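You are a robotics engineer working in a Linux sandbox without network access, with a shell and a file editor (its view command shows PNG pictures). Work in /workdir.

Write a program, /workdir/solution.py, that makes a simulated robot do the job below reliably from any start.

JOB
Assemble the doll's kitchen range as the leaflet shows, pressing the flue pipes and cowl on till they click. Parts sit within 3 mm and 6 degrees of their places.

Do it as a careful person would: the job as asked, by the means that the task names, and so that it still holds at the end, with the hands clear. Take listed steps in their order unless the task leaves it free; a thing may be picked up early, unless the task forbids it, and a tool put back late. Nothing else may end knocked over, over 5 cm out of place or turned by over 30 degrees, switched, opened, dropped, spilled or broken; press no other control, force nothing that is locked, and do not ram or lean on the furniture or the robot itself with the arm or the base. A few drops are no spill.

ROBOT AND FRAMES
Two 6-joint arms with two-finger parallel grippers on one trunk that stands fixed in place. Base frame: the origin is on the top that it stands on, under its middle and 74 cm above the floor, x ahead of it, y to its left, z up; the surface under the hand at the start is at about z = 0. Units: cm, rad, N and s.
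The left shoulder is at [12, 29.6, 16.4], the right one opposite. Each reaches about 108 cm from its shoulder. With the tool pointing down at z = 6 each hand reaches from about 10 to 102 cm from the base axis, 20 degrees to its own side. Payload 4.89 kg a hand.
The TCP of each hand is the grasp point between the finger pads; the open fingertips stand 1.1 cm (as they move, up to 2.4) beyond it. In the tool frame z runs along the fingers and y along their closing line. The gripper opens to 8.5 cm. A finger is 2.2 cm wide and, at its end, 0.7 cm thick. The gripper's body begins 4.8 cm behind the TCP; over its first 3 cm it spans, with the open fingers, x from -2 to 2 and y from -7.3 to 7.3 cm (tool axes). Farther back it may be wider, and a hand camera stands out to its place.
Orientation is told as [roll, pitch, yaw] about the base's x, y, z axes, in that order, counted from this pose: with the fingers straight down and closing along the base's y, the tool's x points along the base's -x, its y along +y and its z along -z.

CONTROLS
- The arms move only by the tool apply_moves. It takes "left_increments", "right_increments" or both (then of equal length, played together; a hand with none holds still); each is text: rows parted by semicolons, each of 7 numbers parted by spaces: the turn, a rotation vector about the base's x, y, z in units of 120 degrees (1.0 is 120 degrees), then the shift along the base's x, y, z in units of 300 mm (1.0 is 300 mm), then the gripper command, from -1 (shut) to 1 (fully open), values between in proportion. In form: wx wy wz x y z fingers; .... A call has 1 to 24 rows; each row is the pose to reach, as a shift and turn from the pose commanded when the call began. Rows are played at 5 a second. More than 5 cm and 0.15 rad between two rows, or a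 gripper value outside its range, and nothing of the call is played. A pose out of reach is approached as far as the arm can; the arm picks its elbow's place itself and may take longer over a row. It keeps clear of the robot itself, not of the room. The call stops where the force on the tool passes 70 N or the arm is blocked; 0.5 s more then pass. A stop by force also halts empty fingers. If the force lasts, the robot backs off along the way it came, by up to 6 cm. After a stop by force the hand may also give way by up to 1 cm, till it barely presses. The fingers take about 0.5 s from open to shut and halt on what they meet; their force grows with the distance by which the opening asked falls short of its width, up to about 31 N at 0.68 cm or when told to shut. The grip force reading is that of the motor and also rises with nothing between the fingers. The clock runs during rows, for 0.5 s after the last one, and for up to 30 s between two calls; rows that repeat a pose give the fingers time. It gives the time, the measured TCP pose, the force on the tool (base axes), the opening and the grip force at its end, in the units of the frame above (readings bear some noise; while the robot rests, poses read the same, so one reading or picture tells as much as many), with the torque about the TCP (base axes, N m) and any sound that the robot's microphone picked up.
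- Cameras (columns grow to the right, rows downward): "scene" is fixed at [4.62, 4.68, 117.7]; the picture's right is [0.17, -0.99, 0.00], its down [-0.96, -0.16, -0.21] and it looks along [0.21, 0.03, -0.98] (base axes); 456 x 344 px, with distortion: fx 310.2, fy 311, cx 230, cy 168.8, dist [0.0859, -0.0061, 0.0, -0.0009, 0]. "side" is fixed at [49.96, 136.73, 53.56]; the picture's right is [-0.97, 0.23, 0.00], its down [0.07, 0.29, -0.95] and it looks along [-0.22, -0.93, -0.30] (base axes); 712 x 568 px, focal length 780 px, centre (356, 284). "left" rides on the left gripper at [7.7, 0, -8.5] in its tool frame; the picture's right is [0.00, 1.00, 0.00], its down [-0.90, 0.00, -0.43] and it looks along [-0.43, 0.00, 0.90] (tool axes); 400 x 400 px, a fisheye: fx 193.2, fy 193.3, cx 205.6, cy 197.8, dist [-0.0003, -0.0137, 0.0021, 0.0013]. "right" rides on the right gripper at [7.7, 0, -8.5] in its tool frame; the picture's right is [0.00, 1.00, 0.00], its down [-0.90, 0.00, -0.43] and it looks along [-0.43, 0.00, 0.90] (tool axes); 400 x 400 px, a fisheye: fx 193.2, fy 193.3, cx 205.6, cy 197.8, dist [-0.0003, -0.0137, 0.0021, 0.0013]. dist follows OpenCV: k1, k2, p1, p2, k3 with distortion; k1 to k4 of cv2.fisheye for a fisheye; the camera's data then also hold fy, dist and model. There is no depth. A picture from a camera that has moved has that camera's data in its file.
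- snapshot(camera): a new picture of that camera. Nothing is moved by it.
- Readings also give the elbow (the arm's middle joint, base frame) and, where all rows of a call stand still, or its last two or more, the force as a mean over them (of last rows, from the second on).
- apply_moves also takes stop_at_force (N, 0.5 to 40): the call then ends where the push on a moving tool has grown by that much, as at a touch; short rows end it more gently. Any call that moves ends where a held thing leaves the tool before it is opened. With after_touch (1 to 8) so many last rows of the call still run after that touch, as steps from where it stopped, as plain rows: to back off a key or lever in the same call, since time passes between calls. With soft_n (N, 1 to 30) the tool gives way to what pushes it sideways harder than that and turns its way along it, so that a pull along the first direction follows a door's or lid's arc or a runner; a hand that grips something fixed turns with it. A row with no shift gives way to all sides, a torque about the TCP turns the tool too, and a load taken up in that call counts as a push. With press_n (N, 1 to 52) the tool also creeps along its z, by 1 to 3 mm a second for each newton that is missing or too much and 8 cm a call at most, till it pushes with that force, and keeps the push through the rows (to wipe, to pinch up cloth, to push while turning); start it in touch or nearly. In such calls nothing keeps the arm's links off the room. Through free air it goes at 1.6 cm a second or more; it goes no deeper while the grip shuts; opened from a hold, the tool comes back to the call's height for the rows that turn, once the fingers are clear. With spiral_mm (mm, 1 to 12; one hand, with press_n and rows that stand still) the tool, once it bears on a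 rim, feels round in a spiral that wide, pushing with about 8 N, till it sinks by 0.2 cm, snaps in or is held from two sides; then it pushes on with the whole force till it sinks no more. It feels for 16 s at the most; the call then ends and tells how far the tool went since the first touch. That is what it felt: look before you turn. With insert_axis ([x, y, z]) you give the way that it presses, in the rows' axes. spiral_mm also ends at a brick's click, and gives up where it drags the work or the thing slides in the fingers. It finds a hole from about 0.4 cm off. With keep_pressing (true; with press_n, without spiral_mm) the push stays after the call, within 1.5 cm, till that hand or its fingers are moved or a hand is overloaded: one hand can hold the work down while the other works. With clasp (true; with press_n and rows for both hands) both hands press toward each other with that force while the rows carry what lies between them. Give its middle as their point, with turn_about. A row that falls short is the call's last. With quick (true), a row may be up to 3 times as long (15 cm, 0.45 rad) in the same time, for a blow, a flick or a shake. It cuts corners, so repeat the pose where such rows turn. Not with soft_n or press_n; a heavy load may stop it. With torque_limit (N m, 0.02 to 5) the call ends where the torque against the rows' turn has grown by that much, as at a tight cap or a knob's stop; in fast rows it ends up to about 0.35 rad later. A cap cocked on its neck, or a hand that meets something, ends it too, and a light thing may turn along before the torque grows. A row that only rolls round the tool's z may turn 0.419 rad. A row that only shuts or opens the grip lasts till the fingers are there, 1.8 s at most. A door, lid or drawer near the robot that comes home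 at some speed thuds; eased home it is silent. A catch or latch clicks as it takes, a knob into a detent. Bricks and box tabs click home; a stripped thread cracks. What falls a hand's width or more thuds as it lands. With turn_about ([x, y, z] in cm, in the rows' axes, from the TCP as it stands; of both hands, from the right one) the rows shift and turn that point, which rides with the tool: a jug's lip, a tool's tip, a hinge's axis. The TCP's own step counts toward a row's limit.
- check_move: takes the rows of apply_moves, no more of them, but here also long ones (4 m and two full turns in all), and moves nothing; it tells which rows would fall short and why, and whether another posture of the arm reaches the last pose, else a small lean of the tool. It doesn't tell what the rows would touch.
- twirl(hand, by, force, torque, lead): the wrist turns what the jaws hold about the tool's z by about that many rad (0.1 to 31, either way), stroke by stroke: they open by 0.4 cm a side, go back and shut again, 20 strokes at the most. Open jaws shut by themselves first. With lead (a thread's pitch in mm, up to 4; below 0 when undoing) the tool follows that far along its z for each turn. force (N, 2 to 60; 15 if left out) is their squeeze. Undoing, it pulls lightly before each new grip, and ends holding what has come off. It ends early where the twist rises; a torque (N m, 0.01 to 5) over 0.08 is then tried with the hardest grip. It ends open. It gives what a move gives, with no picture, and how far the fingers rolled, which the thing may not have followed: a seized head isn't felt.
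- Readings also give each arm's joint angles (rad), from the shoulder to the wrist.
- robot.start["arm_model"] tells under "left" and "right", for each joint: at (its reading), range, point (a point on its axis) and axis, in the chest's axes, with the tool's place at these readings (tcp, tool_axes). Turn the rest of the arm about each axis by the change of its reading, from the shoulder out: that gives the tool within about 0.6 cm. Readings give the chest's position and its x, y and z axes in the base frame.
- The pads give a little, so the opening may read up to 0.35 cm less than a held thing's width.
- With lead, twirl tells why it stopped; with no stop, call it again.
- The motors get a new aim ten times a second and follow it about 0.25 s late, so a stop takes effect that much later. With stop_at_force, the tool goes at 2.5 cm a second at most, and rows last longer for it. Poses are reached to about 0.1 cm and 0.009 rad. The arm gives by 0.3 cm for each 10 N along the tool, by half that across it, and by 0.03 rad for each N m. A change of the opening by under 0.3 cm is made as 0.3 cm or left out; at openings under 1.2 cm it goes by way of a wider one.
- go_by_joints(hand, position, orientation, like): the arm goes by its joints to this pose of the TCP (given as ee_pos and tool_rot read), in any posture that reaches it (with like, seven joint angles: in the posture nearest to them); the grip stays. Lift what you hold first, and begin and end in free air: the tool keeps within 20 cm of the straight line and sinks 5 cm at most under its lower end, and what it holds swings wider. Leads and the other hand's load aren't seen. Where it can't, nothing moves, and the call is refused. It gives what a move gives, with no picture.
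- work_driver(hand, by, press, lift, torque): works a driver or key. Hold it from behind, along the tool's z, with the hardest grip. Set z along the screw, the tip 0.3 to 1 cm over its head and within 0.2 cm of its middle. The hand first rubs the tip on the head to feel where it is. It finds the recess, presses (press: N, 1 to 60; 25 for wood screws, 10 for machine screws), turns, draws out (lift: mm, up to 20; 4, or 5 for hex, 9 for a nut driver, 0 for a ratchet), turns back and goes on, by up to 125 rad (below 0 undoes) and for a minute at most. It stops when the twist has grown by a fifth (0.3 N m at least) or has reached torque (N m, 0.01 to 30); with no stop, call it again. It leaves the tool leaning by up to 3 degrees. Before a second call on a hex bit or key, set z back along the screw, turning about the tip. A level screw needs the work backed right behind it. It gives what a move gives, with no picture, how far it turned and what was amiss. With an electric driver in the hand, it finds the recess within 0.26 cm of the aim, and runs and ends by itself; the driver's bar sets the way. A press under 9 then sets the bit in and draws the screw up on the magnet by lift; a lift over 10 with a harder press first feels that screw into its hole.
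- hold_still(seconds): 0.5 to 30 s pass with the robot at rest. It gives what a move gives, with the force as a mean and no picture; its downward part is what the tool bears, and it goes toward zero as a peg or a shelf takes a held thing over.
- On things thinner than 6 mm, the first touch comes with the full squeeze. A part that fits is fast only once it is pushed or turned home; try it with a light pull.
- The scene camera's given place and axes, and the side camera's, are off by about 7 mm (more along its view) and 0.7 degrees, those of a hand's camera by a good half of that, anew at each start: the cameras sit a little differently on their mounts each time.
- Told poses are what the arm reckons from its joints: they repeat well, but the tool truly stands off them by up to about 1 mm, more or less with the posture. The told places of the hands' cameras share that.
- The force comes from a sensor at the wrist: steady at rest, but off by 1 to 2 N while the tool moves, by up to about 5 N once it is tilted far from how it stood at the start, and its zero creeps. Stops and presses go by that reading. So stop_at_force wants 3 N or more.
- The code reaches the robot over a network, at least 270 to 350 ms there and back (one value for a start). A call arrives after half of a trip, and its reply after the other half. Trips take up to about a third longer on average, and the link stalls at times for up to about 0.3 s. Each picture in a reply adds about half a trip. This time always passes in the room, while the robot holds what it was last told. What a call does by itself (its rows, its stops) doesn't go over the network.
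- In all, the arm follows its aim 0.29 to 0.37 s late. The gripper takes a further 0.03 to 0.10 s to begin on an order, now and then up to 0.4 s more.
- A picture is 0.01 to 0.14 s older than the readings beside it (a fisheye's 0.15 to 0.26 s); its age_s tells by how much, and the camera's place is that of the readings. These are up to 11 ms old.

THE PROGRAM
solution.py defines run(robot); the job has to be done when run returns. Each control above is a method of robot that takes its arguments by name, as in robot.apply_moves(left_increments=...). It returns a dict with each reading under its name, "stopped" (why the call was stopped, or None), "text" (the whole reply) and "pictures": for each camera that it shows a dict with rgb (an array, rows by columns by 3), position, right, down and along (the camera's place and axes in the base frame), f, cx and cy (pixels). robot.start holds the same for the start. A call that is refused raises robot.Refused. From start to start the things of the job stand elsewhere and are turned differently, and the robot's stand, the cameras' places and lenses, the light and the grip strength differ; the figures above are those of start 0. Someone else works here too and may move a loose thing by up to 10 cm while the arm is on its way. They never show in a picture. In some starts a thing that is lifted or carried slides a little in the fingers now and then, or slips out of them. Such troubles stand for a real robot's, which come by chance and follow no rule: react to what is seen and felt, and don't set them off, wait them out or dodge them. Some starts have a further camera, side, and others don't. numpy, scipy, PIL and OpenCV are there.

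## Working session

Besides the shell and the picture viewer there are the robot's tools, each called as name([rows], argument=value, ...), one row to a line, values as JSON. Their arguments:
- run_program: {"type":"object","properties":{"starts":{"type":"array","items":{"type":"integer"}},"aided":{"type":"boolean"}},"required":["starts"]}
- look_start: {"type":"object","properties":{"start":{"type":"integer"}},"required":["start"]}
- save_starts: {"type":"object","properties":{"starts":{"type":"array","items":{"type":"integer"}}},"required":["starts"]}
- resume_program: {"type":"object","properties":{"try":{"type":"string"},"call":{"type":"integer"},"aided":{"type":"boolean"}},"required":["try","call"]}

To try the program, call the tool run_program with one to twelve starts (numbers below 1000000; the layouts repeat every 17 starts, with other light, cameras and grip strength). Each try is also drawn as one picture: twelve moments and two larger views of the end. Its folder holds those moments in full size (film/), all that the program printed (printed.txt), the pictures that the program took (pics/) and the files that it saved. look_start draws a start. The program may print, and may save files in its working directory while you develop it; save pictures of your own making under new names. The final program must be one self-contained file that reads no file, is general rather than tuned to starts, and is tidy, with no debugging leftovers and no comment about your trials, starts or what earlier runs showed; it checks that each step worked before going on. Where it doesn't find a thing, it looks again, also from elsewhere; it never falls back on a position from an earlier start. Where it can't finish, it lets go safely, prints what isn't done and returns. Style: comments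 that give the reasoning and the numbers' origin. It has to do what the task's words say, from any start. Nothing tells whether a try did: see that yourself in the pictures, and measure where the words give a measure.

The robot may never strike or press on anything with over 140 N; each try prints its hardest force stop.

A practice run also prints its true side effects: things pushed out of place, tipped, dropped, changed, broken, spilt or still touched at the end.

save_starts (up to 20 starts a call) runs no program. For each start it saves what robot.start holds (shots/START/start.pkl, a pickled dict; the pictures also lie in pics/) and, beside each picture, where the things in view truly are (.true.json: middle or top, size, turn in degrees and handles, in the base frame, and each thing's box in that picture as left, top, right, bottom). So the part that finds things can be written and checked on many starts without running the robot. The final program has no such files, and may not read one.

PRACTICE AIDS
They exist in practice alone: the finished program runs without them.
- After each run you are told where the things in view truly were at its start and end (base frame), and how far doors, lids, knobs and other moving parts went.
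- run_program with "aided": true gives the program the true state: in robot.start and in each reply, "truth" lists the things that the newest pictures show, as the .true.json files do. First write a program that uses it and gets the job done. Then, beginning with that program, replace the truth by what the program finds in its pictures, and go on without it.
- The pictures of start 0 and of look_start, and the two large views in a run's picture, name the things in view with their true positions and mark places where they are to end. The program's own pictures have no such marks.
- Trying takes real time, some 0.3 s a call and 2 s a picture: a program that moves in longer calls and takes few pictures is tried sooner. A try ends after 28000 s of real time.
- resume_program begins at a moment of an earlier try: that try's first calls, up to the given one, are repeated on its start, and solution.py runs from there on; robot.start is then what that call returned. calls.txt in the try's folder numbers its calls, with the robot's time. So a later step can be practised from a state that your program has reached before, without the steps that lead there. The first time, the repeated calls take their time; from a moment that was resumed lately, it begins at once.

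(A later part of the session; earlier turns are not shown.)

run_program(starts=[10,5,0], aided=true)

```text
start 10: the program ran to its end; ended at 739 s after 332 calls; force stops 0; side effects: none; picture: runs/011_start10/film.png
truly, at the start (base frame, cm): fire grate middle [11.0, 11.6, 0.7], turned 104.0 degrees; glowing coal heap middle [6.2, 24.6, 0.9], turned 39.0 degrees; loaf tin middle [20.1, 36.3, 2.0], turned -166.0 degrees; ash pan middle [38.8, 23.7, 1.8], turned 90.0 degrees; fire door panel middle [46.2, 31.8, 1.3], turned 67.0 degrees; oven door panel middle [37.0, 32.0, 3.7], turned -90.0 degrees; hob plate middle [41.4, 1.1, 1.9], turned -64.0 degrees; hotplate cover middle [23.0, -11.6, 2.0], turned 8.0 degrees; stew pot middle [21.3, -30.1, 2.2], turned -105.0 degrees; stew pot lid middle [12.4, -5.5, 1.0], turned 55.0 degrees; tiny kettle middle [43.1, -14.9, 3.0], turned 7.0 degrees; long flue pipe middle [45.8, -10.1, 1.7], turned -139.0 degrees; brass flue pipe middle [36.6, -19.7, 1.7], turned 139.0 degrees; flue cowl middle [32.9, 13.3, 2.0], turned -7.0 degrees; range leaflet middle [60.9, 4.9, 13.3], turned -90.0 degrees; beige project board middle [33.5, 7.0, 1.1], turned -90.0 degrees
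truly, at the end (base frame, cm): fire grate middle [25.5, 10.7, 6.2], turned -90.0 degrees; glowing coal heap middle [25.4, 10.9, 6.7], turned -34.0 degrees; loaf tin middle [25.4, 4.5, 4.8], turned -89.0 degrees; ash pan middle [24.1, 10.7, 4.6], turned -90.0 degrees; fire door panel middle [43.3, 21.0, 1.3], turned -108.0 degrees; oven door panel middle [22.3, 4.6, 6.5], turned -90.0 degrees; hob plate middle [41.4, 1.1, 1.9], turned -64.0 degrees; hotplate cover middle [23.0, -11.6, 2.0], turned 8.0 degrees; stew pot middle [21.3, -30.1, 2.2], turned -106.0 degrees; stew pot lid middle [12.4, -5.5, 1.0], turned 55.0 degrees; tiny kettle middle [43.1, -15.0, 3.0], turned 7.0 degrees; long flue pipe middle [45.8, -10.1, 1.7], turned -139.0 degrees; brass flue pipe middle [36.6, -19.7, 1.7], turned 139.0 degrees; flue cowl middle [32.9, 13.3, 2.0], turned -7.0 degrees; beige project board middle [33.5, 7.0, 1.1], turned -90.0 degrees; range body middle [24.2, 7.0, 5.1], turned -90.0 degrees
 0.1]
 507 p61 c225 inspect fire door 0.89 (0.11 0.54)
 507 p61 c225 move fire door right False (-0.51 0.17 3.28) 2.00 0.52 0.09
 520 p62 c228 hover 0.80 0.75 [-0.05 0.04 0.02|-0.7 -0.2 0.7]
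 532 p62 c234 down False [-0.02 -0.02 -0.33|0.0 -0.2 0.2] (0.60 -0.60 1.70)
 534 p62 c235 shut 2.59 4.14 (0.90 2.50 18.10)
 534 p62 c235 trouble the fire door was not gripped
 543 p63 c240 inspect fire door 0.86 (0.48 0.75)
 543 p63 c240 move fire door right False (-0.51 0.17 3.28) 2.00 0.72 0.09
 547 p64 c242 hover 0.77 0.73 [0.01 -0.02 0.03|-0.6 -0.4 0.7]
 560 p64 c248 down False [0.01 0.00 -0.35|0.1 -0.1 0.2] (0.80 -0.20 1.00)
 562 p64 c249 shut 2.52 4.14 (1.80 2.30 18.70)
 562 p64 c249 trouble the fire door was not gripped
 571 p65 c254 inspect fire door 0.86 (0.85 5.14)
 575 p66 c256 inspect fire door 0.84 (0.03 0.57)
 575 p66 c256 move fire door right False (-0.51 0.17 3.28) 2.00 1.00 0.09
 586 p67 c259 hover 0.81 0.83 [0.08 0.03 0.02|-0.3 -0.2 -0.1]
 598 p67 c265 down False [0.02 0.02 -0.39|0.2 -0.3 -0.2] (0.90 -1.10 2.40)
 600 p67 c266 shut 2.66 4.14 (1.30 3.10 19.00)
 600 p67 c266 trouble the fire door was not gripped
 611 p68 c271 inspect fire door 0.81 (0.47 0.83)
 611 p68 c271 move fire door right False (-0.51 0.17 3.28) 2.00 0.69 0.09
 616 p69 c273 hover 0.89 0.88 [0.07 0.07 0.03|-0.7 -0.3 -0.4]
 629 p69 c279 down False [0.00 0.02 -0.36|0.1 -0.0 0.1] (1.00 -0.30 2.00)
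 631 p69 c280 shut 2.63 4.14 (1.10 0.40 18.50)
 631 p69 c280 trouble the fire door was not gripped
 642 p70 c285 inspect fire door 0.83 (0.54 5.66)
 645 p71 c287 inspect fire door 0.84 (0.06 0.62)
 645 p71 c287 move fire door right False (-0.51 0.17 3.28) 2.00 14.48 15.00
 658 p72 c290 hover 0.77 0.72 [0.01 -0.01 0.04|-0.3 -0.5 0.3]
 670 p72 c296 down False [-0.02 -0.05 -0.36|-0.0 -0.0 -0.0] (0.60 -1.10 0.80)
 671 p72 c297 shut 4.11 4.14 (0.30 -1.70 3.30)
 674 p73 c299    TRUTH held (-0.02 0.08 0.10) tilt 90 89
 674 p73 c299 load 0.87 [0.01 -0.00 -0.06|0.8 0.5 -0.1]
 682 p74 c302    TRUTH held (0.09 -0.02 -0.02) tilt 92 90
 682 p74 c302 load 0.88 [0.00 0.01 -0.00|-0.2 0.0 -0.3]
 689 p74 c304 set down False [0.01 0.03 0.20|0.3 -0.2 0.1]
 701 p75 c310 inspect fire door 0.36 (15.51 179.83)
 704 p76 c312 inspect fire door 0.27 (1.07 179.82)
 714 p79 c318 inspect fire door 0.37 (15.75 179.97)
 718 p80 c320 inspect fire door 0.30 (0.09 1.07)
 728 p83 c326 inspect fire door 0.40 (15.62 179.97)
 732 p84 c328 inspect fire door 0.32 (0.08 0.91)
The fire door is not fitted.
 738 p86 c332 end; cpu 73.29

start 5: the program ran to its end; ended at 993 s after 512 calls; force stops 0; side effects: range hob is still touched; picture: runs/011_start5/film.png
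truly, at the start (base frame, cm): fire grate middle [9.6, 8.1, 0.7], turned -73.0 degrees; glowing coal heap middle [27.3, 29.9, 1.8], turned 82.0 degrees; loaf tin middle [20.6, 31.9, 2.0], turned -25.0 degrees; ash pan middle [39.3, -5.2, 1.8], turned -55.0 degrees; fire door panel middle [31.2, 26.3, 1.3], turned -158.0 degrees; oven door panel middle [37.0, 22.0, 3.7], turned -90.0 degrees; hob plate middle [43.6, 12.8, 1.9], turned 97.0 degrees; hotplate cover middle [11.2, -13.5, 1.1], turned -179.0 degrees; stew pot middle [24.2, -27.2, 2.2], turned 149.0 degrees; stew pot lid middle [5.4, -9.7, 1.0], turned 0.0 degrees; tiny kettle middle [32.8, -13.7, 3.0], turned 94.0 degrees; long flue pipe middle [41.4, -23.5, 1.7], turned 130.0 degrees; brass flue pipe middle [42.0, -27.1, 1.7], turned -167.0 degrees; flue cowl middle [46.1, -7.7, 2.0], turned 135.0 degrees; range leaflet middle [60.2, 1.8, 13.3], turned -89.0 degrees; beige project board middle [33.5, -3.0, 1.1], turned -90.0 degrees
truly, at the end (base frame, cm): fire grate middle [28.1, 0.5, 6.2], turned 86.0 degrees; glowing coal heap middle [28.2, 0.6, 6.7], turned 7.0 degrees; loaf tin middle [27.2, -5.6, 4.8], turned -96.0 degrees; ash pan middle [20.4, 1.0, 2.9], turned -82.0 degrees; fire door panel middle [20.4, 0.8, 3.7], turned -93.0 degrees; oven door panel middle [18.9, -5.7, 1.4], turned -90.0 degrees; hob plate middle [25.4, -2.9, 11.0], turned -89.0 degrees; hotplate cover middle [11.2, -13.5, 1.1], turned -179.0 degrees; stew pot middle [24.2, -27.2, 2.2], turned 149.0 degrees; stew pot lid middle [5.4, -9.7, 1.0], turned 0.0 degrees; tiny kettle middle [32.8, -13.7, 3.0], turned 94.0 degrees; long flue pipe middle [41.5, -23.5, 1.7], turned 130.0 degrees; brass flue pipe middle [42.0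, -27.1, 1.7], turned -167.0 degrees; flue cowl middle [46.1, -7.7, 2.0], turned 135.0 degrees; range body middle [26.5, -3.0, 5.1], turned -96.0 degrees; beige project board middle [33.5, -3.0, 1.1], turned -90.0 degrees
robe (1.30 1.30) True 0.60 [0.16 0.12 0.00|-0.0 0.1 -0.3] [0.16 0.14 0.60|-0.0 0.1 -0.3] (0.40 -0.30 -1.40) 5.80 
 891 p79 c445 probe (-2.60 0.00) True 0.58 [-0.29 -0.01 0.02|0.1 0.1 -0.3] [-0.29 -0.00 0.58|0.1 0.1 -0.3] (0.30 0.20 -1.30) 5.80 
 900 p79 c451 probe (2.60 0.00) True 0.56 [0.28 0.01 0.07|0.1 0.1 0.2] [0.29 0.04 0.56|0.1 0.1 0.2] (0.00 0.30 -1.40) 5.80 
 909 p79 c457 probe (0.00 -2.60) True 0.59 [-0.04 -0.24 -0.04|0.0 0.1 0.2] [-0.05 -0.24 0.59|0.0 0.1 0.2] (0.10 0.20 -2.00) 5.80 
 918 p79 c463 probe (0.00 2.60) True 0.59 [0.00 0.26 -0.03|0.0 -0.1 -0.1] [-0.01 0.26 0.59|0.0 -0.1 -0.1] (-0.20 0.00 -1.30) 5.80 
 928 p79 c469 probe (-2.60 -1.30) True 0.53 [-0.28 -0.13 0.02|-0.4 -0.1 -0.1] [-0.29 -0.14 0.53|-0.4 -0.1 -0.1] (0.10 0.30 -1.10) 5.80 
 937 p79 c475 probe (-2.60 1.30) True 0.58 [-0.25 0.14 -0.01|0.0 -0.1 -0.1] [-0.27 0.16 0.58|0.0 -0.1 -0.1] (-0.50 0.60 -1.70) 5.80 
 946 p79 c481 probe (2.60 -1.30) True 0.56 [0.27 -0.10 0.00|0.0 0.3 0.2] [0.27 -0.12 0.56|0.0 0.3 0.2] (0.30 -0.20 -1.10) 5.80 
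 955 p79 c487 probe (2.60 1.30) True 0.57 [0.25 0.17 0.03|0.1 0.2 -0.1] [0.24 0.11 0.57|0.1 0.2 -0.1] (0.20 -0.20 -1.50) 5.80 
 964 p79 c493 probe (-1.30 -2.60) True 0.56 [-0.14 -0.29 0.03|-0.3 -0.1 -0.1] [-0.11 -0.32 0.56|-0.3 -0.1 -0.1] (0.10 -0.10 -1.30) 5.80 
 973 p79 c499 probe (-1.30 2.60) True 0.56 [-0.18 0.25 -0.07|0.4 -0.1 -0.1] [-0.18 0.22 0.56|0.3 -0.1 -0.1] (-0.30 0.60 -1.60) 5.80 
 982 p79 c505 probe (1.30 -2.60) True 0.61 [0.08 -0.29 -0.02|0.1 0.3 0.2] [0.07 -0.28 0.61|0.1 0.3 0.2] (-0.30 0.00 -1.60) 5.80 
 991 p79 c511 probe (1.30 2.60) True 0.57 [0.14 0.29 -0.04|0.1 0.3 0.2] [0.14 0.28 0.57|0.1 0.3 0.2] (0.20 0.30 -1.70) 5.80 
 992 p79 c512 trouble the hob did not go in
Traceback (most recent call last):
  File "solution.py", line 1769, in fit_part
    left = self.insert(move)
  File "solution.py", line 1701, in insert
    raise Trouble(f"the {part.name} did not go in")
<run_path>.Trouble: the hob did not go in

During handling of the above exception, another exception occurred:

Traceback (most recent call last):
  File "solution.py", line 1849, in run
    try: _run(_Robot(robot))
         ~~~~^^^^^^^^^^^^^^^
  File "solution.py", line 1802, in run
    if not job.fit_part(part):
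           ~~~~~~~~~~~~^^^^^^
  File "solution.py", line 1779, in fit_part
    self.recover(part)
    ~~~~~~~~~~~~^^^^^^
  File "solution.py", line 1785, in recover
    raise Trouble("still held")
<run_path>.Trouble: still held

 992 p79 c512 end; cpu 68.68

start 0: the program ran to its end; ended at 767 s after 350 calls; force stops 0; side effects: none; picture: runs/011_start0/film.png
truly, at the start (base frame, cm): fire grate middle [18.4, 20.5, 1.6], turned 178.0 degrees; glowing coal heap middle [22.4, 37.9, 1.8], turned -165.0 degrees; loaf tin middle [2.7, 26.9, 1.1], turned 163.0 degrees; ash pan middle [28.0, 25.9, 1.8], turned 50.0 degrees; fire door panel middle [38.3, 39.8, 1.3], turned -114.0 degrees; oven door panel middle [37.0, 32.0, 3.7], turned -90.0 degrees; hob plate middle [39.1, 19.5, 1.9], turned -90.0 degrees; hotplate cover middle [10.4, -16.1, 1.1], turned 139.0 degrees; stew pot middle [23.2, -30.3, 2.2], turned 165.0 degrees; stew pot lid middle [9.9, 10.8, 1.0], turned -76.0 degrees; tiny kettle middle [43.6, 5.9, 3.0], turned -128.0 degrees; long flue pipe middle [38.9, -2.9, 1.7], turned -162.0 degrees; brass flue pipe middle [34.7, -16.2, 1.7], turned -116.0 degrees; flue cowl middle [41.4, -13.8, 2.0], turned -12.0 degrees; range leaflet middle [61.4, 2.4, 13.3], turned -90.0 degrees; beige project board middle [33.5, 7.0, 1.1], turned -90.0 degrees
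truly, at the end (base frame, cm): fire grate middle [25.5, 10.8, 6.2], turned 0.0 degrees; glowing coal heap middle [25.7, 10.8, 6.7], turned 80.0 degrees; loaf tin middle [25.3, 4.5, 4.8], turned -88.0 degrees; ash pan middle [24.1, 10.7, 4.6], turned -90.0 degrees; fire door panel middle [41.1, 41.9, 3.0], turned -111.0 degrees; oven door panel middle [22.3, 4.6, 6.5], turned -90.0 degrees; hob plate middle [39.1, 19.5, 1.9], turned -90.0 degrees; hotplate cover middle [10.4, -16.1, 1.1], turned 139.0 degrees; stew pot middle [23.2, -30.3, 2.2], turned 165.0 degrees; stew pot lid middle [9.9, 10.8, 1.0], turned -76.0 degrees; tiny kettle middle [43.6, 5.9, 3.0], turned -128.0 degrees; long flue pipe middle [38.9, -2.9, 1.7], turned -162.0 degrees; brass flue pipe middle [34.7, -16.2, 1.7], turned -116.0 degrees; flue cowl middle [41.4, -13.8, 2.0], turned -12.0 degrees; beige project board middle [33.5, 7.0, 1.1], turned -90.0 degrees; range body middle [24.2, 7.0, 5.1], turned -90.0 degrees
.3 -0.2]
 540 p61 c242    TRUTH held (-0.01 0.01 -0.10) tilt 1 0
 540 p61 c242 load 0.86 [0.12 0.01 -0.11|0.2 -3.2 -0.4]
 540 p61 c242 range 0.82 [0.03 -0.10 -0.00|-0.0 -0.0 -0.1]
 550 p61 c247 probe (0.00 0.00) True 3.43 [-0.04 0.01 -0.03|-0.0 0.3 0.1] [0.02 0.07 3.43|-0.1 0.3 0.1] (0.10 0.30 -5.00) 0.32 
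 567 p61 c253 push False 0.11 (-0.80 0.40 0.50)
 575 p62 c258    TRUTH seat (-0.01 0.01 0.03) yaw -90.00 tilt 0
 579 p63 c260    TRUTH seat (-0.01 0.01 0.03) yaw -90.00 tilt 0
 579 p63 c260 range 0.74 [-0.03 0.09 0.00|-0.0 -0.0 -0.0]
 579 p63 c260 check oven door 0.73 [-0.02 0.01 0.06|0.5 -0.6 0.2]
 583 p64 c262 inspect fire door 0.90 (0.12 0.51)
 583 p64 c262 move fire door right False (-0.51 0.17 3.28) 2.00 0.56 0.09
 587 p65 c264 hover 0.80 0.73 [-0.03 0.01 0.00|1.3 0.8 0.6]
 600 p65 c270 down False [-0.01 -0.02 -0.36|0.4 -0.3 -0.2] (-1.70 -0.50 0.40)
 601 p65 c271 STOP stopped in row 2 (right hand): the held thing left the tool; the commanded pose is now the measured one
 601 p65 c271 trouble stopped in row 2 (right hand): the held thing left the tool; the commanded pose is now the measured one
 609 p66 c276 inspect fire door 0.92 (1.99 2.86)
 613 p67 c278 inspect fire door 0.84 (0.04 0.50)
 613 p67 c278 move fire door right False (-0.51 0.17 3.28) 2.00 0.97 0.09
 619 p68 c280 hover 0.82 0.83 [-0.03 0.02 -0.02|1.1 1.0 0.0]
 632 p68 c286 down False [0.01 0.01 -0.31|0.0 0.1 0.1] (-0.40 -0.10 1.00)
 633 p68 c287 shut 1.96 4.14 (-2.50 -6.00 23.10)
 633 p68 c287 trouble the fire door was not gripped
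 642 p69 c292 inspect fire door 0.90 (1.42 1.99)
 646 p70 c294 inspect fire door 0.84 (0.05 0.67)
 646 p70 c294 move fire door left False (-0.51 0.17 3.28) 2.00 1.16 0.09
 665 p71 c299 hover 0.85 0.83 [-0.03 0.08 0.01|0.3 -0.4 -0.5]
 677 p71 c305 down False [0.04 0.01 -0.41|-0.1 0.1 0.3] (-1.00 0.20 1.00)
 679 p71 c306 shut 1.20 4.14 (0.10 -1.90 13.20)
 679 p71 c306 trouble the fire door was not gripped
 687 p72 c311 inspect fire door 0.35 (15.50 177.52)
 697 p73 c314 inspect fire door 0.25 (0.04 3.56)
 709 p76 c320 inspect fire door 0.40 (0.84 179.46)
 712 p77 c322 inspect fire door 0.30 (1.00 178.84)
 724 p80 c328 inspect fire door 0.38 (0.86 179.57)
 728 p81 c330 inspect fire door 0.29 (1.01 179.94)
 740 p84 c336 inspect fire door 0.39 (0.80 179.40)
 743 p85 c338 inspect fire door 0.33 (1.02 178.51)
 755 p88 c344 inspect fire door 0.37 (0.83 179.42)
 759 p89 c346 inspect fire door 0.31 (1.00 179.76)
The fire door is not fitted.
 765 p91 c350 end; cpu 91.86
```

```bash
cd /workdir; for s in 10 5 0; do echo "== $s"; grep -n "" runs/011_start$s/printed.txt | sed -n '/inspect ash pan/,$p' | head -48 | cut -d: -f2- | cut -c1-170; done
```

```text
== 10
 348 p47 c153 inspect ash pan 0.50 (0.26 3.09)
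 348 p47 c153 move ash pan right True (-0.12 0 1.20) 0.00 15.10 14.97
 359 p48 c156 hover 0.70 0.45 [0.14 -0.16 0.03|0.3 -0.0 -0.2]
 371 p48 c162 down False [0.05 -0.08 -0.05|0.1 -0.0 -0.2] (0.80 -2.30 0.70)
 373 p48 c163 shut 3.44 3.44 (0.80 -2.10 0.60)
 376 p49 c165    TRUTH held (-0.43 -0.06 -0.09) tilt 0 1
 376 p49 c165 load 0.66 [-0.30 0.02 0.21|-1.4 1.1 -1.1]
 385 p50 c168    TRUTH held (0.02 0.06 -0.02) tilt 1 0
 385 p50 c168 load 0.73 [-0.06 0.02 0.03|-0.5 -0.2 -0.2]
 385 p50 c168 range 0.83 [0.06 0.02 0.02|-0.0 -0.1 -0.1]
 397 p50 c173 probe (0.00 0.00) False -0.06 [-0.02 -0.04 -0.05|0.2 -0.0 -0.3] [0.06 -0.00 -0.06|0.1 -0.0 -0.3] (0.70 0.80 -1.50) 3.44 
 411 p50 c179 push True 0.14 (-0.20 -0.80 -0.20)
 419 p51 c184    TRUTH seat (-0.17 -0.00 0.00) yaw -90.00 tilt 0
 423 p52 c186    TRUTH seat (-0.17 -0.00 0.00) yaw -90.00 tilt 0
 423 p52 c186 range 0.70 [-0.03 0.03 -0.00|0.0 0.0 0.3]
 423 p52 c186 check ash pan 0.78 [-0.08 0.01 0.01|0.1 0.6 0.1]
 428 p53 c188 inspect oven door 0.68 (1.14 179.74)
 432 p54 c190 inspect oven door 0.78 (1.02 179.84)
 436 p55 c192 inspect oven door 0.79 (0.04 0.55)
 436 p55 c192 move oven door right True (0 0 5.28) 0.00 0.42 0.04
 440 p56 c194 hover 0.77 0.30 [-0.03 -0.05 0.02|-0.6 0.3 -0.2]
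 453 p56 c200 down False [0.03 -0.00 0.01|-0.0 0.2 -0.0] (0.60 -0.50 0.00)
 455 p56 c201 shut 0.33 0.30 (0.60 -0.60 0.50)
 457 p57 c203    TRUTH held (0.06 0.01 -0.06) tilt 1 0
 457 p57 c203 load 0.84 [-0.03 -0.00 0.04|0.6 0.1 0.4]
 461 p58 c205    TRUTH held (0.02 0.05 0.00) tilt 1 0
 461 p58 c205 load 0.94 [0.11 0.00 -0.06|-0.2 -3.9 -0.0]
 461 p58 c205 range 0.86 [-0.01 -0.08 0.01|-0.0 0.0 -0.1]
 471 p58 c210 probe (0.00 0.00) True 3.52 [0.01 -0.01 0.01|0.3 0.1 -0.0] [0.01 0.00 3.52|0.1 0.1 -0.0] (1.10 1.40 -7.10) 0.33 
 489 p58 c216 push False 0.24 (0.70 -0.60 0.10)
 498 p59 c221    TRUTH seat (-0.03 0.05 0.00) yaw -90.00 tilt 0
 502 p60 c223    TRUTH seat (-0.03 0.05 0.00) yaw -90.00 tilt 0
 502 p60 c223 range 0.71 [-0.01 0.08 -0.04|-0.0 -0.0 0.1]
 502 p60 c223 check oven door 0.71 [-0.04 0.07 0.07|0.1 -0.7 0.1]
 507 p61 c225 inspect fire door 0.89 (0.11 0.54)
 507 p61 c225 move fire door right False (-0.51 0.17 3.28) 2.00 0.52 0.09
 520 p62 c228 hover 0.80 0.75 [-0.05 0.04 0.02|-0.7 -0.2 0.7]
 532 p62 c234 down False [-0.02 -0.02 -0.33|0.0 -0.2 0.2] (0.60 -0.60 1.70)
 534 p62 c235 shut 2.59 4.14 (0.90 2.50 18.10)
 534 p62 c235 trouble the fire door was not gripped
 543 p63 c240 inspect fire door 0.86 (0.48 0.75)
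 543 p63 c240 move fire door right False (-0.51 0.17 3.28) 2.00 0.72 0.09
 547 p64 c242 hover 0.77 0.73 [0.01 -0.02 0.03|-0.6 -0.4 0.7]
 560 p64 c248 down False [0.01 0.00 -0.35|0.1 -0.1 0.2] (0.80 -0.20 1.00)
 562 p64 c249 shut 2.52 4.14 (1.80 2.30 18.70)
 562 p64 c249 trouble the fire door was not gripped
 571 p65 c254 inspect fire door 0.86 (0.85 5.14)
 575 p66 c256 inspect fire door 0.84 (0.03 0.57)
== 5
 316 p44 c143 inspect ash pan 0.67 (0.19 1.54)
 316 p44 c143 move ash pan right True (-0.12 0 1.20) 0.60 0.11 0.09
 323 p45 c145 hover 0.61 0.52 [-0.09 0.03 -0.03|-0.9 0.9 0.2]
 335 p45 c151 down False [0.06 0.02 0.02|0.3 -0.4 -0.3] (-0.50 -0.10 0.20)
 337 p45 c152 shut 3.44 3.44 (-0.40 -0.40 0.30)
 339 p46 c154    TRUTH held (-0.04 0.01 -0.00) tilt 0 1
 339 p46 c154 load 0.67 [-0.08 -0.01 0.08|0.4 0.2 0.9]
 343 p47 c156    TRUTH held (-0.08 0.09 0.05) tilt 1 0
 343 p47 c156 load 0.58 [0.19 0.00 -0.34|0.3 -1.9 -0.7]
 343 p47 c156 range 0.82 [0.04 0.03 0.02|-0.0 -0.0 -0.0]
 352 p47 c161 probe (0.00 0.00) True 3.08 [0.02 -0.01 0.01|0.1 0.1 0.1] [-3.08 -0.03 0.03|-0.0 0.1 0.1] (-0.10 -0.80 0.60) 3.44 
 361 p47 c167 probe (-1.30 0.00) True 3.09 [0.00 0.02 -0.23|-0.4 0.1 0.2] [-3.09 -0.04 -0.24|-0.4 0.2 0.2] (-0.50 -0.30 -0.20) 3.44 
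 371 p47 c173 probe (1.30 0.00) True 2.98 [-0.10 -0.02 0.22|0.1 -0.1 -0.3] [-2.98 -0.04 0.15|0.1 -0.3 -0.4] (-0.80 0.00 -0.60) 3.44 
 381 p47 c179 probe (0.00 -1.30) True 2.71 [-0.01 -0.24 0.03|0.1 -0.2 0.1] [-2.71 -0.22 -0.02|0.2 -0.1 -0.3] (-0.30 -0.50 -0.60) 3.44 
 390 p47 c185 probe (0.00 1.30) True 2.75 [0.05 0.24 -0.03|0.2 0.1 -0.2] [-2.75 0.27 -0.04|0.2 0.1 -0.2] (-1.40 0.30 -0.60) 3.44 
 399 p47 c191 probe (-1.30 -1.30) True 2.50 [-0.01 -0.23 -0.26|-0.0 0.1 -0.1] [-2.50 -0.23 -0.21|0.1 0.1 -0.0] (-0.40 -0.30 -0.10) 3.44 
 408 p47 c197 probe (-1.30 1.30) True 2.68 [-0.05 0.25 -0.24|-0.0 0.2 -0.1] [-2.68 0.22 -0.22|-0.0 0.2 -0.1] (-0.90 -1.50 -0.20) 3.44 
 417 p47 c203 probe (1.30 -1.30) True 2.73 [-0.03 -0.31 0.21|0.1 0.3 -0.0] [-2.73 -0.30 0.19|-0.0 0.3 -0.0] (-1.90 -0.10 -0.60) 3.44 
 426 p47 c209 probe (1.30 1.30) True 2.72 [-0.05 0.30 0.24|0.1 0.3 -0.0] [-2.72 0.30 0.28|0.1 0.3 -0.0] (-1.10 -0.30 -0.50) 3.44 
 436 p47 c215 probe (-2.60 0.00) True 2.27 [-0.02 -0.05 -0.51|-0.1 -0.1 -0.0] [-2.27 -0.06 -0.55|-0.0 0.2 0.1] (-0.10 0.00 0.60) 3.44 
 448 p47 c221 probe (2.60 0.00) False -0.01 [-0.07 0.02 0.57|0.1 0.1 0.0] [0.02 0.00 0.77|0.1 -0.3 0.1] (-2.70 1.60 2.20) 3.44 
 462 p47 c227 push False -0.07 (-0.50 -0.70 -0.20)
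 470 p48 c232    TRUTH seat (-3.14 0.35 -1.62) yaw -82.00 tilt 34
 474 p49 c234    TRUTH seat (-3.14 0.35 -1.62) yaw -82.00 tilt 34
 474 p49 c234 range 0.30 [0.05 0.01 -0.00|-0.0 0.0 -1.2]
 474 p49 c234 check ash pan 0.16 [-0.09 -0.11 0.15|2.3 -0.6 -1.0]
 478 p50 c236 inspect oven door 0.70 (1.18 178.78)
 482 p51 c238 inspect oven door 0.80 (1.03 179.60)
 486 p52 c240 inspect oven door 0.81 (0.03 0.86)
 486 p52 c240 move oven door right True (0 0 5.28) 0.00 2.71 0.06
 493 p53 c242 hover 0.87 0.25 [-0.01 -0.01 0.01|0.0 1.8 0.0]
 505 p53 c248 down False [-0.03 0.07 -0.01|-0.1 -0.2 0.3] (-0.80 -0.40 0.20)
 507 p53 c249 shut 0.32 0.30 (-1.50 -0.30 0.40)
 509 p54 c251    TRUTH held (-0.00 -0.01 -0.02) tilt 1 1
 509 p54 c251 load 0.60 [-0.03 0.00 -0.03|0.4 -0.2 -0.5]
 513 p55 c253    TRUTH held (-0.00 0.03 -0.06) tilt 0 0
 513 p55 c253 load 0.56 [0.05 0.03 -0.04|-0.4 -2.2 -1.1]
 513 p55 c253 range 0.30 [-0.15 -0.05 0.02|-0.0 0.0 -0.5]
 527 p55 c259 probe (0.00 0.00) False -0.13 [-0.00 -0.04 -0.03|-0.1 0.3 0.3] [0.01 -0.00 -0.13|-0.1 0.3 0.3] (-0.70 0.00 -0.50) 0.32 
 537 p56 c265    TRUTH seat (-3.45 -0.35 -5.11) yaw -90.00 tilt 108
 541 p57 c267    TRUTH seat (-3.45 -0.35 -5.11) yaw -90.00 tilt 108
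 541 p57 c267 range 0.24 [0.03 0.04 0.01|-0.0 0.0 -1.0]
 541 p57 c267 check oven door 0.21 [0.07 0.02 0.21|-0.7 -3.9 -1.8]
 545 p58 c269 inspect fire door 0.93 (0.12 1.17)
 545 p58 c269 move fire door right False (-0.51 0.17 3.28) 2.00 0.29 0.09
 550 p59 c271 hover 0.78 0.07 [-0.05 0.08 0.06|0.2 -1.5 -0.3]
 562 p59 c277 down False [0.00 -0.03 -0.37|-0.0 -0.3 -0.0] (-0.40 -0.20 0.80)
 563 p59 c278 shut 2.44 4.14 (-4.70 -1.40 21.40)
== 0
 372 p46 c162 inspect ash pan 0.60 (0.17 2.07)
 372 p46 c162 move ash pan right True (-0.12 0 1.20) 0.60 0.90 0.01
 382 p47 c165 hover 0.60 0.49 [0.03 0.03 -0.02|-1.2 -1.1 0.7]
 393 p47 c171 down True [0.01 -0.06 0.32|-0.1 0.1 0.0] (-0.20 -1.00 0.80)
 393 p47 c171 trouble the fingers met something on their way to the ash pan
 401 p48 c176 inspect ash pan 0.61 (0.19 1.55)
 401 p48 c176 move ash pan right True (-0.12 0 1.20) 0.60 0.70 0.01
 410 p49 c179 hover 0.69 0.66 [0.18 0.13 0.03|0.0 -1.0 1.1]
 422 p49 c185 down True [0.02 0.06 0.39|0.3 -0.1 -0.1] (-0.90 -0.20 0.20)
 422 p49 c185 trouble the fingers met something on their way to the ash pan
 429 p50 c190 inspect ash pan 0.58 (0.09 2.67)
 429 p50 c190 move ash pan right True (-0.12 0 1.20) 0.60 16.44 15.01
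 440 p51 c193 hover 0.64 0.43 [0.02 0.04 -0.02|-1.0 -0.7 2.0]
 452 p51 c199 down False [0.04 0.02 0.22|0.6 0.0 0.3] (-0.40 -1.90 4.30)
 454 p51 c200 shut 3.44 3.44 (0.50 -0.60 5.20)
 456 p52 c202    TRUTH held (0.05 0.07 -0.03) tilt 0 0
 456 p52 c202 load 0.71 [-0.02 0.02 0.03|-0.5 1.3 0.3]
 464 p53 c205    TRUTH held (0.03 -0.05 0.03) tilt 1 0
 464 p53 c205 load 0.75 [-0.04 0.00 0.06|1.2 -0.4 0.5]
 464 p53 c205 range 0.78 [0.03 0.02 0.01|0.0 -0.1 0.1]
 476 p53 c210 probe (0.00 0.00) False 0.03 [0.04 0.07 -0.02|0.2 0.2 0.1] [-0.03 -0.02 0.00|0.2 0.2 0.1] (-0.90 -1.60 -0.60) 3.44 
 491 p53 c216 push True 0.10 (-1.30 -0.90 0.40)
 499 p54 c221    TRUTH seat (-0.11 -0.05 0.02) yaw -90.00 tilt 0
 503 p55 c223    TRUTH seat (-0.11 -0.05 0.02) yaw -90.00 tilt 0
 503 p55 c223 range 0.73 [-0.05 0.04 -0.00|0.0 0.0 -0.0]
 503 p55 c223 check ash pan 0.77 [-0.08 -0.03 0.03|0.4 0.7 0.5]
 508 p56 c225 inspect oven door 0.67 (1.15 179.93)
 512 p57 c227 inspect oven door 0.78 (1.02 179.88)
 516 p58 c229 inspect oven door 0.77 (0.06 1.25)
 516 p58 c229 move oven door right True (0 0 5.28) 0.00 0.49 0.08
 520 p59 c231 hover 0.90 0.12 [-0.00 -0.03 0.02|-0.1 0.2 0.0]
 533 p59 c237 down False [0.01 -0.07 -0.01|0.1 -0.1 -0.1] (-0.90 -0.60 0.60)
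 534 p59 c238 shut 0.32 0.30 (-1.60 -0.70 0.80)
 536 p60 c240    TRUTH held (0.03 0.02 -0.07) tilt 0 0
 536 p60 c240 load 0.75 [-0.01 0.03 0.02|0.1 -0.3 -0.2]
 540 p61 c242    TRUTH held (-0.01 0.01 -0.10) tilt 1 0
 540 p61 c242 load 0.86 [0.12 0.01 -0.11|0.2 -3.2 -0.4]
 540 p61 c242 range 0.82 [0.03 -0.10 -0.00|-0.0 -0.0 -0.1]
 550 p61 c247 probe (0.00 0.00) True 3.43 [-0.04 0.01 -0.03|-0.0 0.3 0.1] [0.02 0.07 3.43|-0.1 0.3 0.1] (0.10 0.30 -5.00) 0.32 
 567 p61 c253 push False 0.11 (-0.80 0.40 0.50)
 575 p62 c258    TRUTH seat (-0.01 0.01 0.03) yaw -90.00 tilt 0
 579 p63 c260    TRUTH seat (-0.01 0.01 0.03) yaw -90.00 tilt 0
 579 p63 c260 range 0.74 [-0.03 0.09 0.00|-0.0 -0.0 -0.0]
 579 p63 c260 check oven door 0.73 [-0.02 0.01 0.06|0.5 -0.6 0.2]
 583 p64 c262 inspect fire door 0.90 (0.12 0.51)
 583 p64 c262 move fire door right False (-0.51 0.17 3.28) 2.00 0.56 0.09
 587 p65 c264 hover 0.80 0.73 [-0.03 0.01 0.00|1.3 0.8 0.6]
 600 p65 c270 down False [-0.01 -0.02 -0.36|0.4 -0.3 -0.2] (-1.70 -0.50 0.40)
```

```bash
cd /workdir && ls -la . src dev runs && wc -l src/*.py
```

```text
.:
total 144
drwxr-xr-x  9 agent agent  4096 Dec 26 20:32 .
drwxr-xr-x 22 root  root   4096 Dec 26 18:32 ..
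drwxr-xr-x  2 agent agent  4096 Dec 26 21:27 __pycache__
drwxr-xr-x  3 agent agent  4096 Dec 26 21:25 dev
drwxr-xr-x  2 agent agent  4096 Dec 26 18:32 pics
-rwxr-xr-x  1 agent agent   153 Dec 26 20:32 py
drwxr-xr-x 30 agent agent  4096 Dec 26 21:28 runs
drwxr-xr-x 19 agent agent  4096 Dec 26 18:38 shots
-rw-r--r--  1 agent agent 96874 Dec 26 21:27 solution.py
drwxr-xr-x  2 agent agent  4096 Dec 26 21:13 src
drwxr-xr-x  3 agent agent  4096 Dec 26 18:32 start0

dev:
total 148
drwxr-xr-x 3 agent agent  4096 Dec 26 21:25 .
drwxr-xr-x 9 agent agent  4096 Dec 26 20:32 ..
-rw-r--r-- 1 agent agent  2090 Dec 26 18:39 base0.py
-rwxr-xr-x 1 agent agent   173 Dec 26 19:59 build.sh
-rw-r--r-- 1 agent agent  8323 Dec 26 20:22 cal.pkl
-rw-r--r-- 1 agent agent  2122 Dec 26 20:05 e4.py
-rw-r--r-- 1 agent agent  2753 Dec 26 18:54 kin0.py
-rw-r--r-- 1 agent agent  1758 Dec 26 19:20 lay.py
-rw-r--r-- 1 agent agent  3183 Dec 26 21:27 log.py
drwxr-xr-x 2 agent agent  4096 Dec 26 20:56 loose
-rw-r--r-- 1 agent agent  7914 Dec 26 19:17 meas.py
-rwxr-xr-x 1 agent agent   135 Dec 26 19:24 mk0.sh
-rw-r--r-- 1 agent agent  1320 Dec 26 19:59 mock.py
-rw-r--r-- 1 agent agent  8000 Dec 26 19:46 mv0.py
-rw-r--r-- 1 agent agent  2324 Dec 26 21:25 off.py
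-rw-r--r-- 1 agent agent  2348 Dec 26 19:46 p0.py
-rw-r--r-- 1 agent agent  1708 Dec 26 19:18 p1.py
-rw-r--r-- 1 agent agent  1496 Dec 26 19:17 par0.pkl
-rw-r--r-- 1 agent agent 17582 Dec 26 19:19 parts.pkl
-rw-r--r-- 1 agent agent  1810 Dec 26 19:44 prb.py
-rw-r--r-- 1 agent agent  5639 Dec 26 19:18 prt.py
-rw-r--r-- 1 agent agent  1160 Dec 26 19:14 rng.py
-rw-r--r-- 1 agent agent  1029 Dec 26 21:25 show.py
-rw-r--r-- 1 agent agent  1370 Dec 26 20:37 t_close.py
-rw-r--r-- 1 agent agent  2006 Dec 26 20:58 t_diag.py
-rw-r--r-- 1 agent agent  1326 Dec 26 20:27 t_find.py
-rw-r--r-- 1 agent agent  1253 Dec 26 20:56 t_plan.py
-rw-r--r-- 1 agent agent  1187 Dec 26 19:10 vw.py

runs:
total 120
drwxr-xr-x 30 agent agent 4096 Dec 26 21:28 .
drwxr-xr-x  9 agent agent 4096 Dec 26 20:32 ..
drwxr-xr-x  4 agent agent 4096 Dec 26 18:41 002_start0
drwxr-xr-x  4 agent agent 4096 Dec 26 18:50 003_start0
drwxr-xr-x  4 agent agent 4096 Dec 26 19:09 004_start0
drwxr-xr-x  4 agent agent 4096 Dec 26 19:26 005_start0
drwxr-xr-x  4 agent agent 4096 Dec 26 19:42 006_start0
drwxr-xr-x  4 agent agent 4096 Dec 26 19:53 007_start0
drwxr-xr-x  4 agent agent 4096 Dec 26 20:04 008_start2
drwxr-xr-x  4 agent agent 4096 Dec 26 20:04 008_start23
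drwxr-xr-x  4 agent agent 4096 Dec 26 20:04 008_start7
drwxr-xr-x  4 agent agent 4096 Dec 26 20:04 008_start9
drwxr-xr-x  4 agent agent 4096 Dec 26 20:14 009_start18
drwxr-xr-x  4 agent agent 4096 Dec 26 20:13 009_start20
drwxr-xr-x  4 agent agent 4096 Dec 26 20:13 009_start22
drwxr-xr-x  4 agent agent 4096 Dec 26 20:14 009_start25
drwxr-xr-x  4 agent agent 4096 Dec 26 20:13 009_start27
drwxr-xr-x  4 agent agent 4096 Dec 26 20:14 009_start29
drwxr-xr-x  4 agent agent 4096 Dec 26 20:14 009_start30
drwxr-xr-x  4 agent agent 4096 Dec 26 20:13 009_start31
drwxr-xr-x  4 agent agent 4096 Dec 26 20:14 009_start34
drwxr-xr-x  4 agent agent 4096 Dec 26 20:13 009_start38
drwxr-xr-x  4 agent agent 4096 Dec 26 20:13 009_start45
drwxr-xr-x  4 agent agent 4096 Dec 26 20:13 009_start49
drwxr-xr-x  4 agent agent 4096 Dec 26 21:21 010_start0
drwxr-xr-x  4 agent agent 4096 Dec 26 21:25 010_start10
drwxr-xr-x  4 agent agent 4096 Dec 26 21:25 010_start5
drwxr-xr-x  4 agent agent 4096 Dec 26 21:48 011_start0
drwxr-xr-x  4 agent agent 4096 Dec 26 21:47 011_start10
drwxr-xr-x  4 agent agent 4096 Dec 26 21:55 011_start5

src:
total 112
drwxr-xr-x 2 agent agent  4096 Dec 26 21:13 .
drwxr-xr-x 9 agent agent  4096 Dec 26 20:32 ..
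-rw-r--r-- 1 agent agent  2736 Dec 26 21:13 10_maths.py
-rw-r--r-- 1 agent agent  8335 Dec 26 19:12 20_shapes.py
-rw-r--r-- 1 agent agent 11378 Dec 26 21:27 30_models.py
-rw-r--r-- 1 agent agent 11771 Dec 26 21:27 40_robot.py
-rw-r--r-- 1 agent agent  7360 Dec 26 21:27 50_space.py
-rw-r--r-- 1 agent agent  3797 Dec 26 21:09 55_world.py
-rw-r--r-- 1 agent agent  9612 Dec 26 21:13 60_sight.py
-rw-r--r-- 1 agent agent 14936 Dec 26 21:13 65_find.py
-rw-r--r-- 1 agent agent  7655 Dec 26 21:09 70_plan.py
-rw-r--r-- 1 agent agent 16111 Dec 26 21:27 80_job.py
   92 src/10_maths.py
  172 src/20_shapes.py
  182 src/30_models.py
  225 src/40_robot.py
  145 src/50_space.py
   77 src/55_world.py
  163 src/60_sight.py
  262 src/65_find.py
  158 src/70_plan.py
  328 src/80_job.py
 1804 total
```

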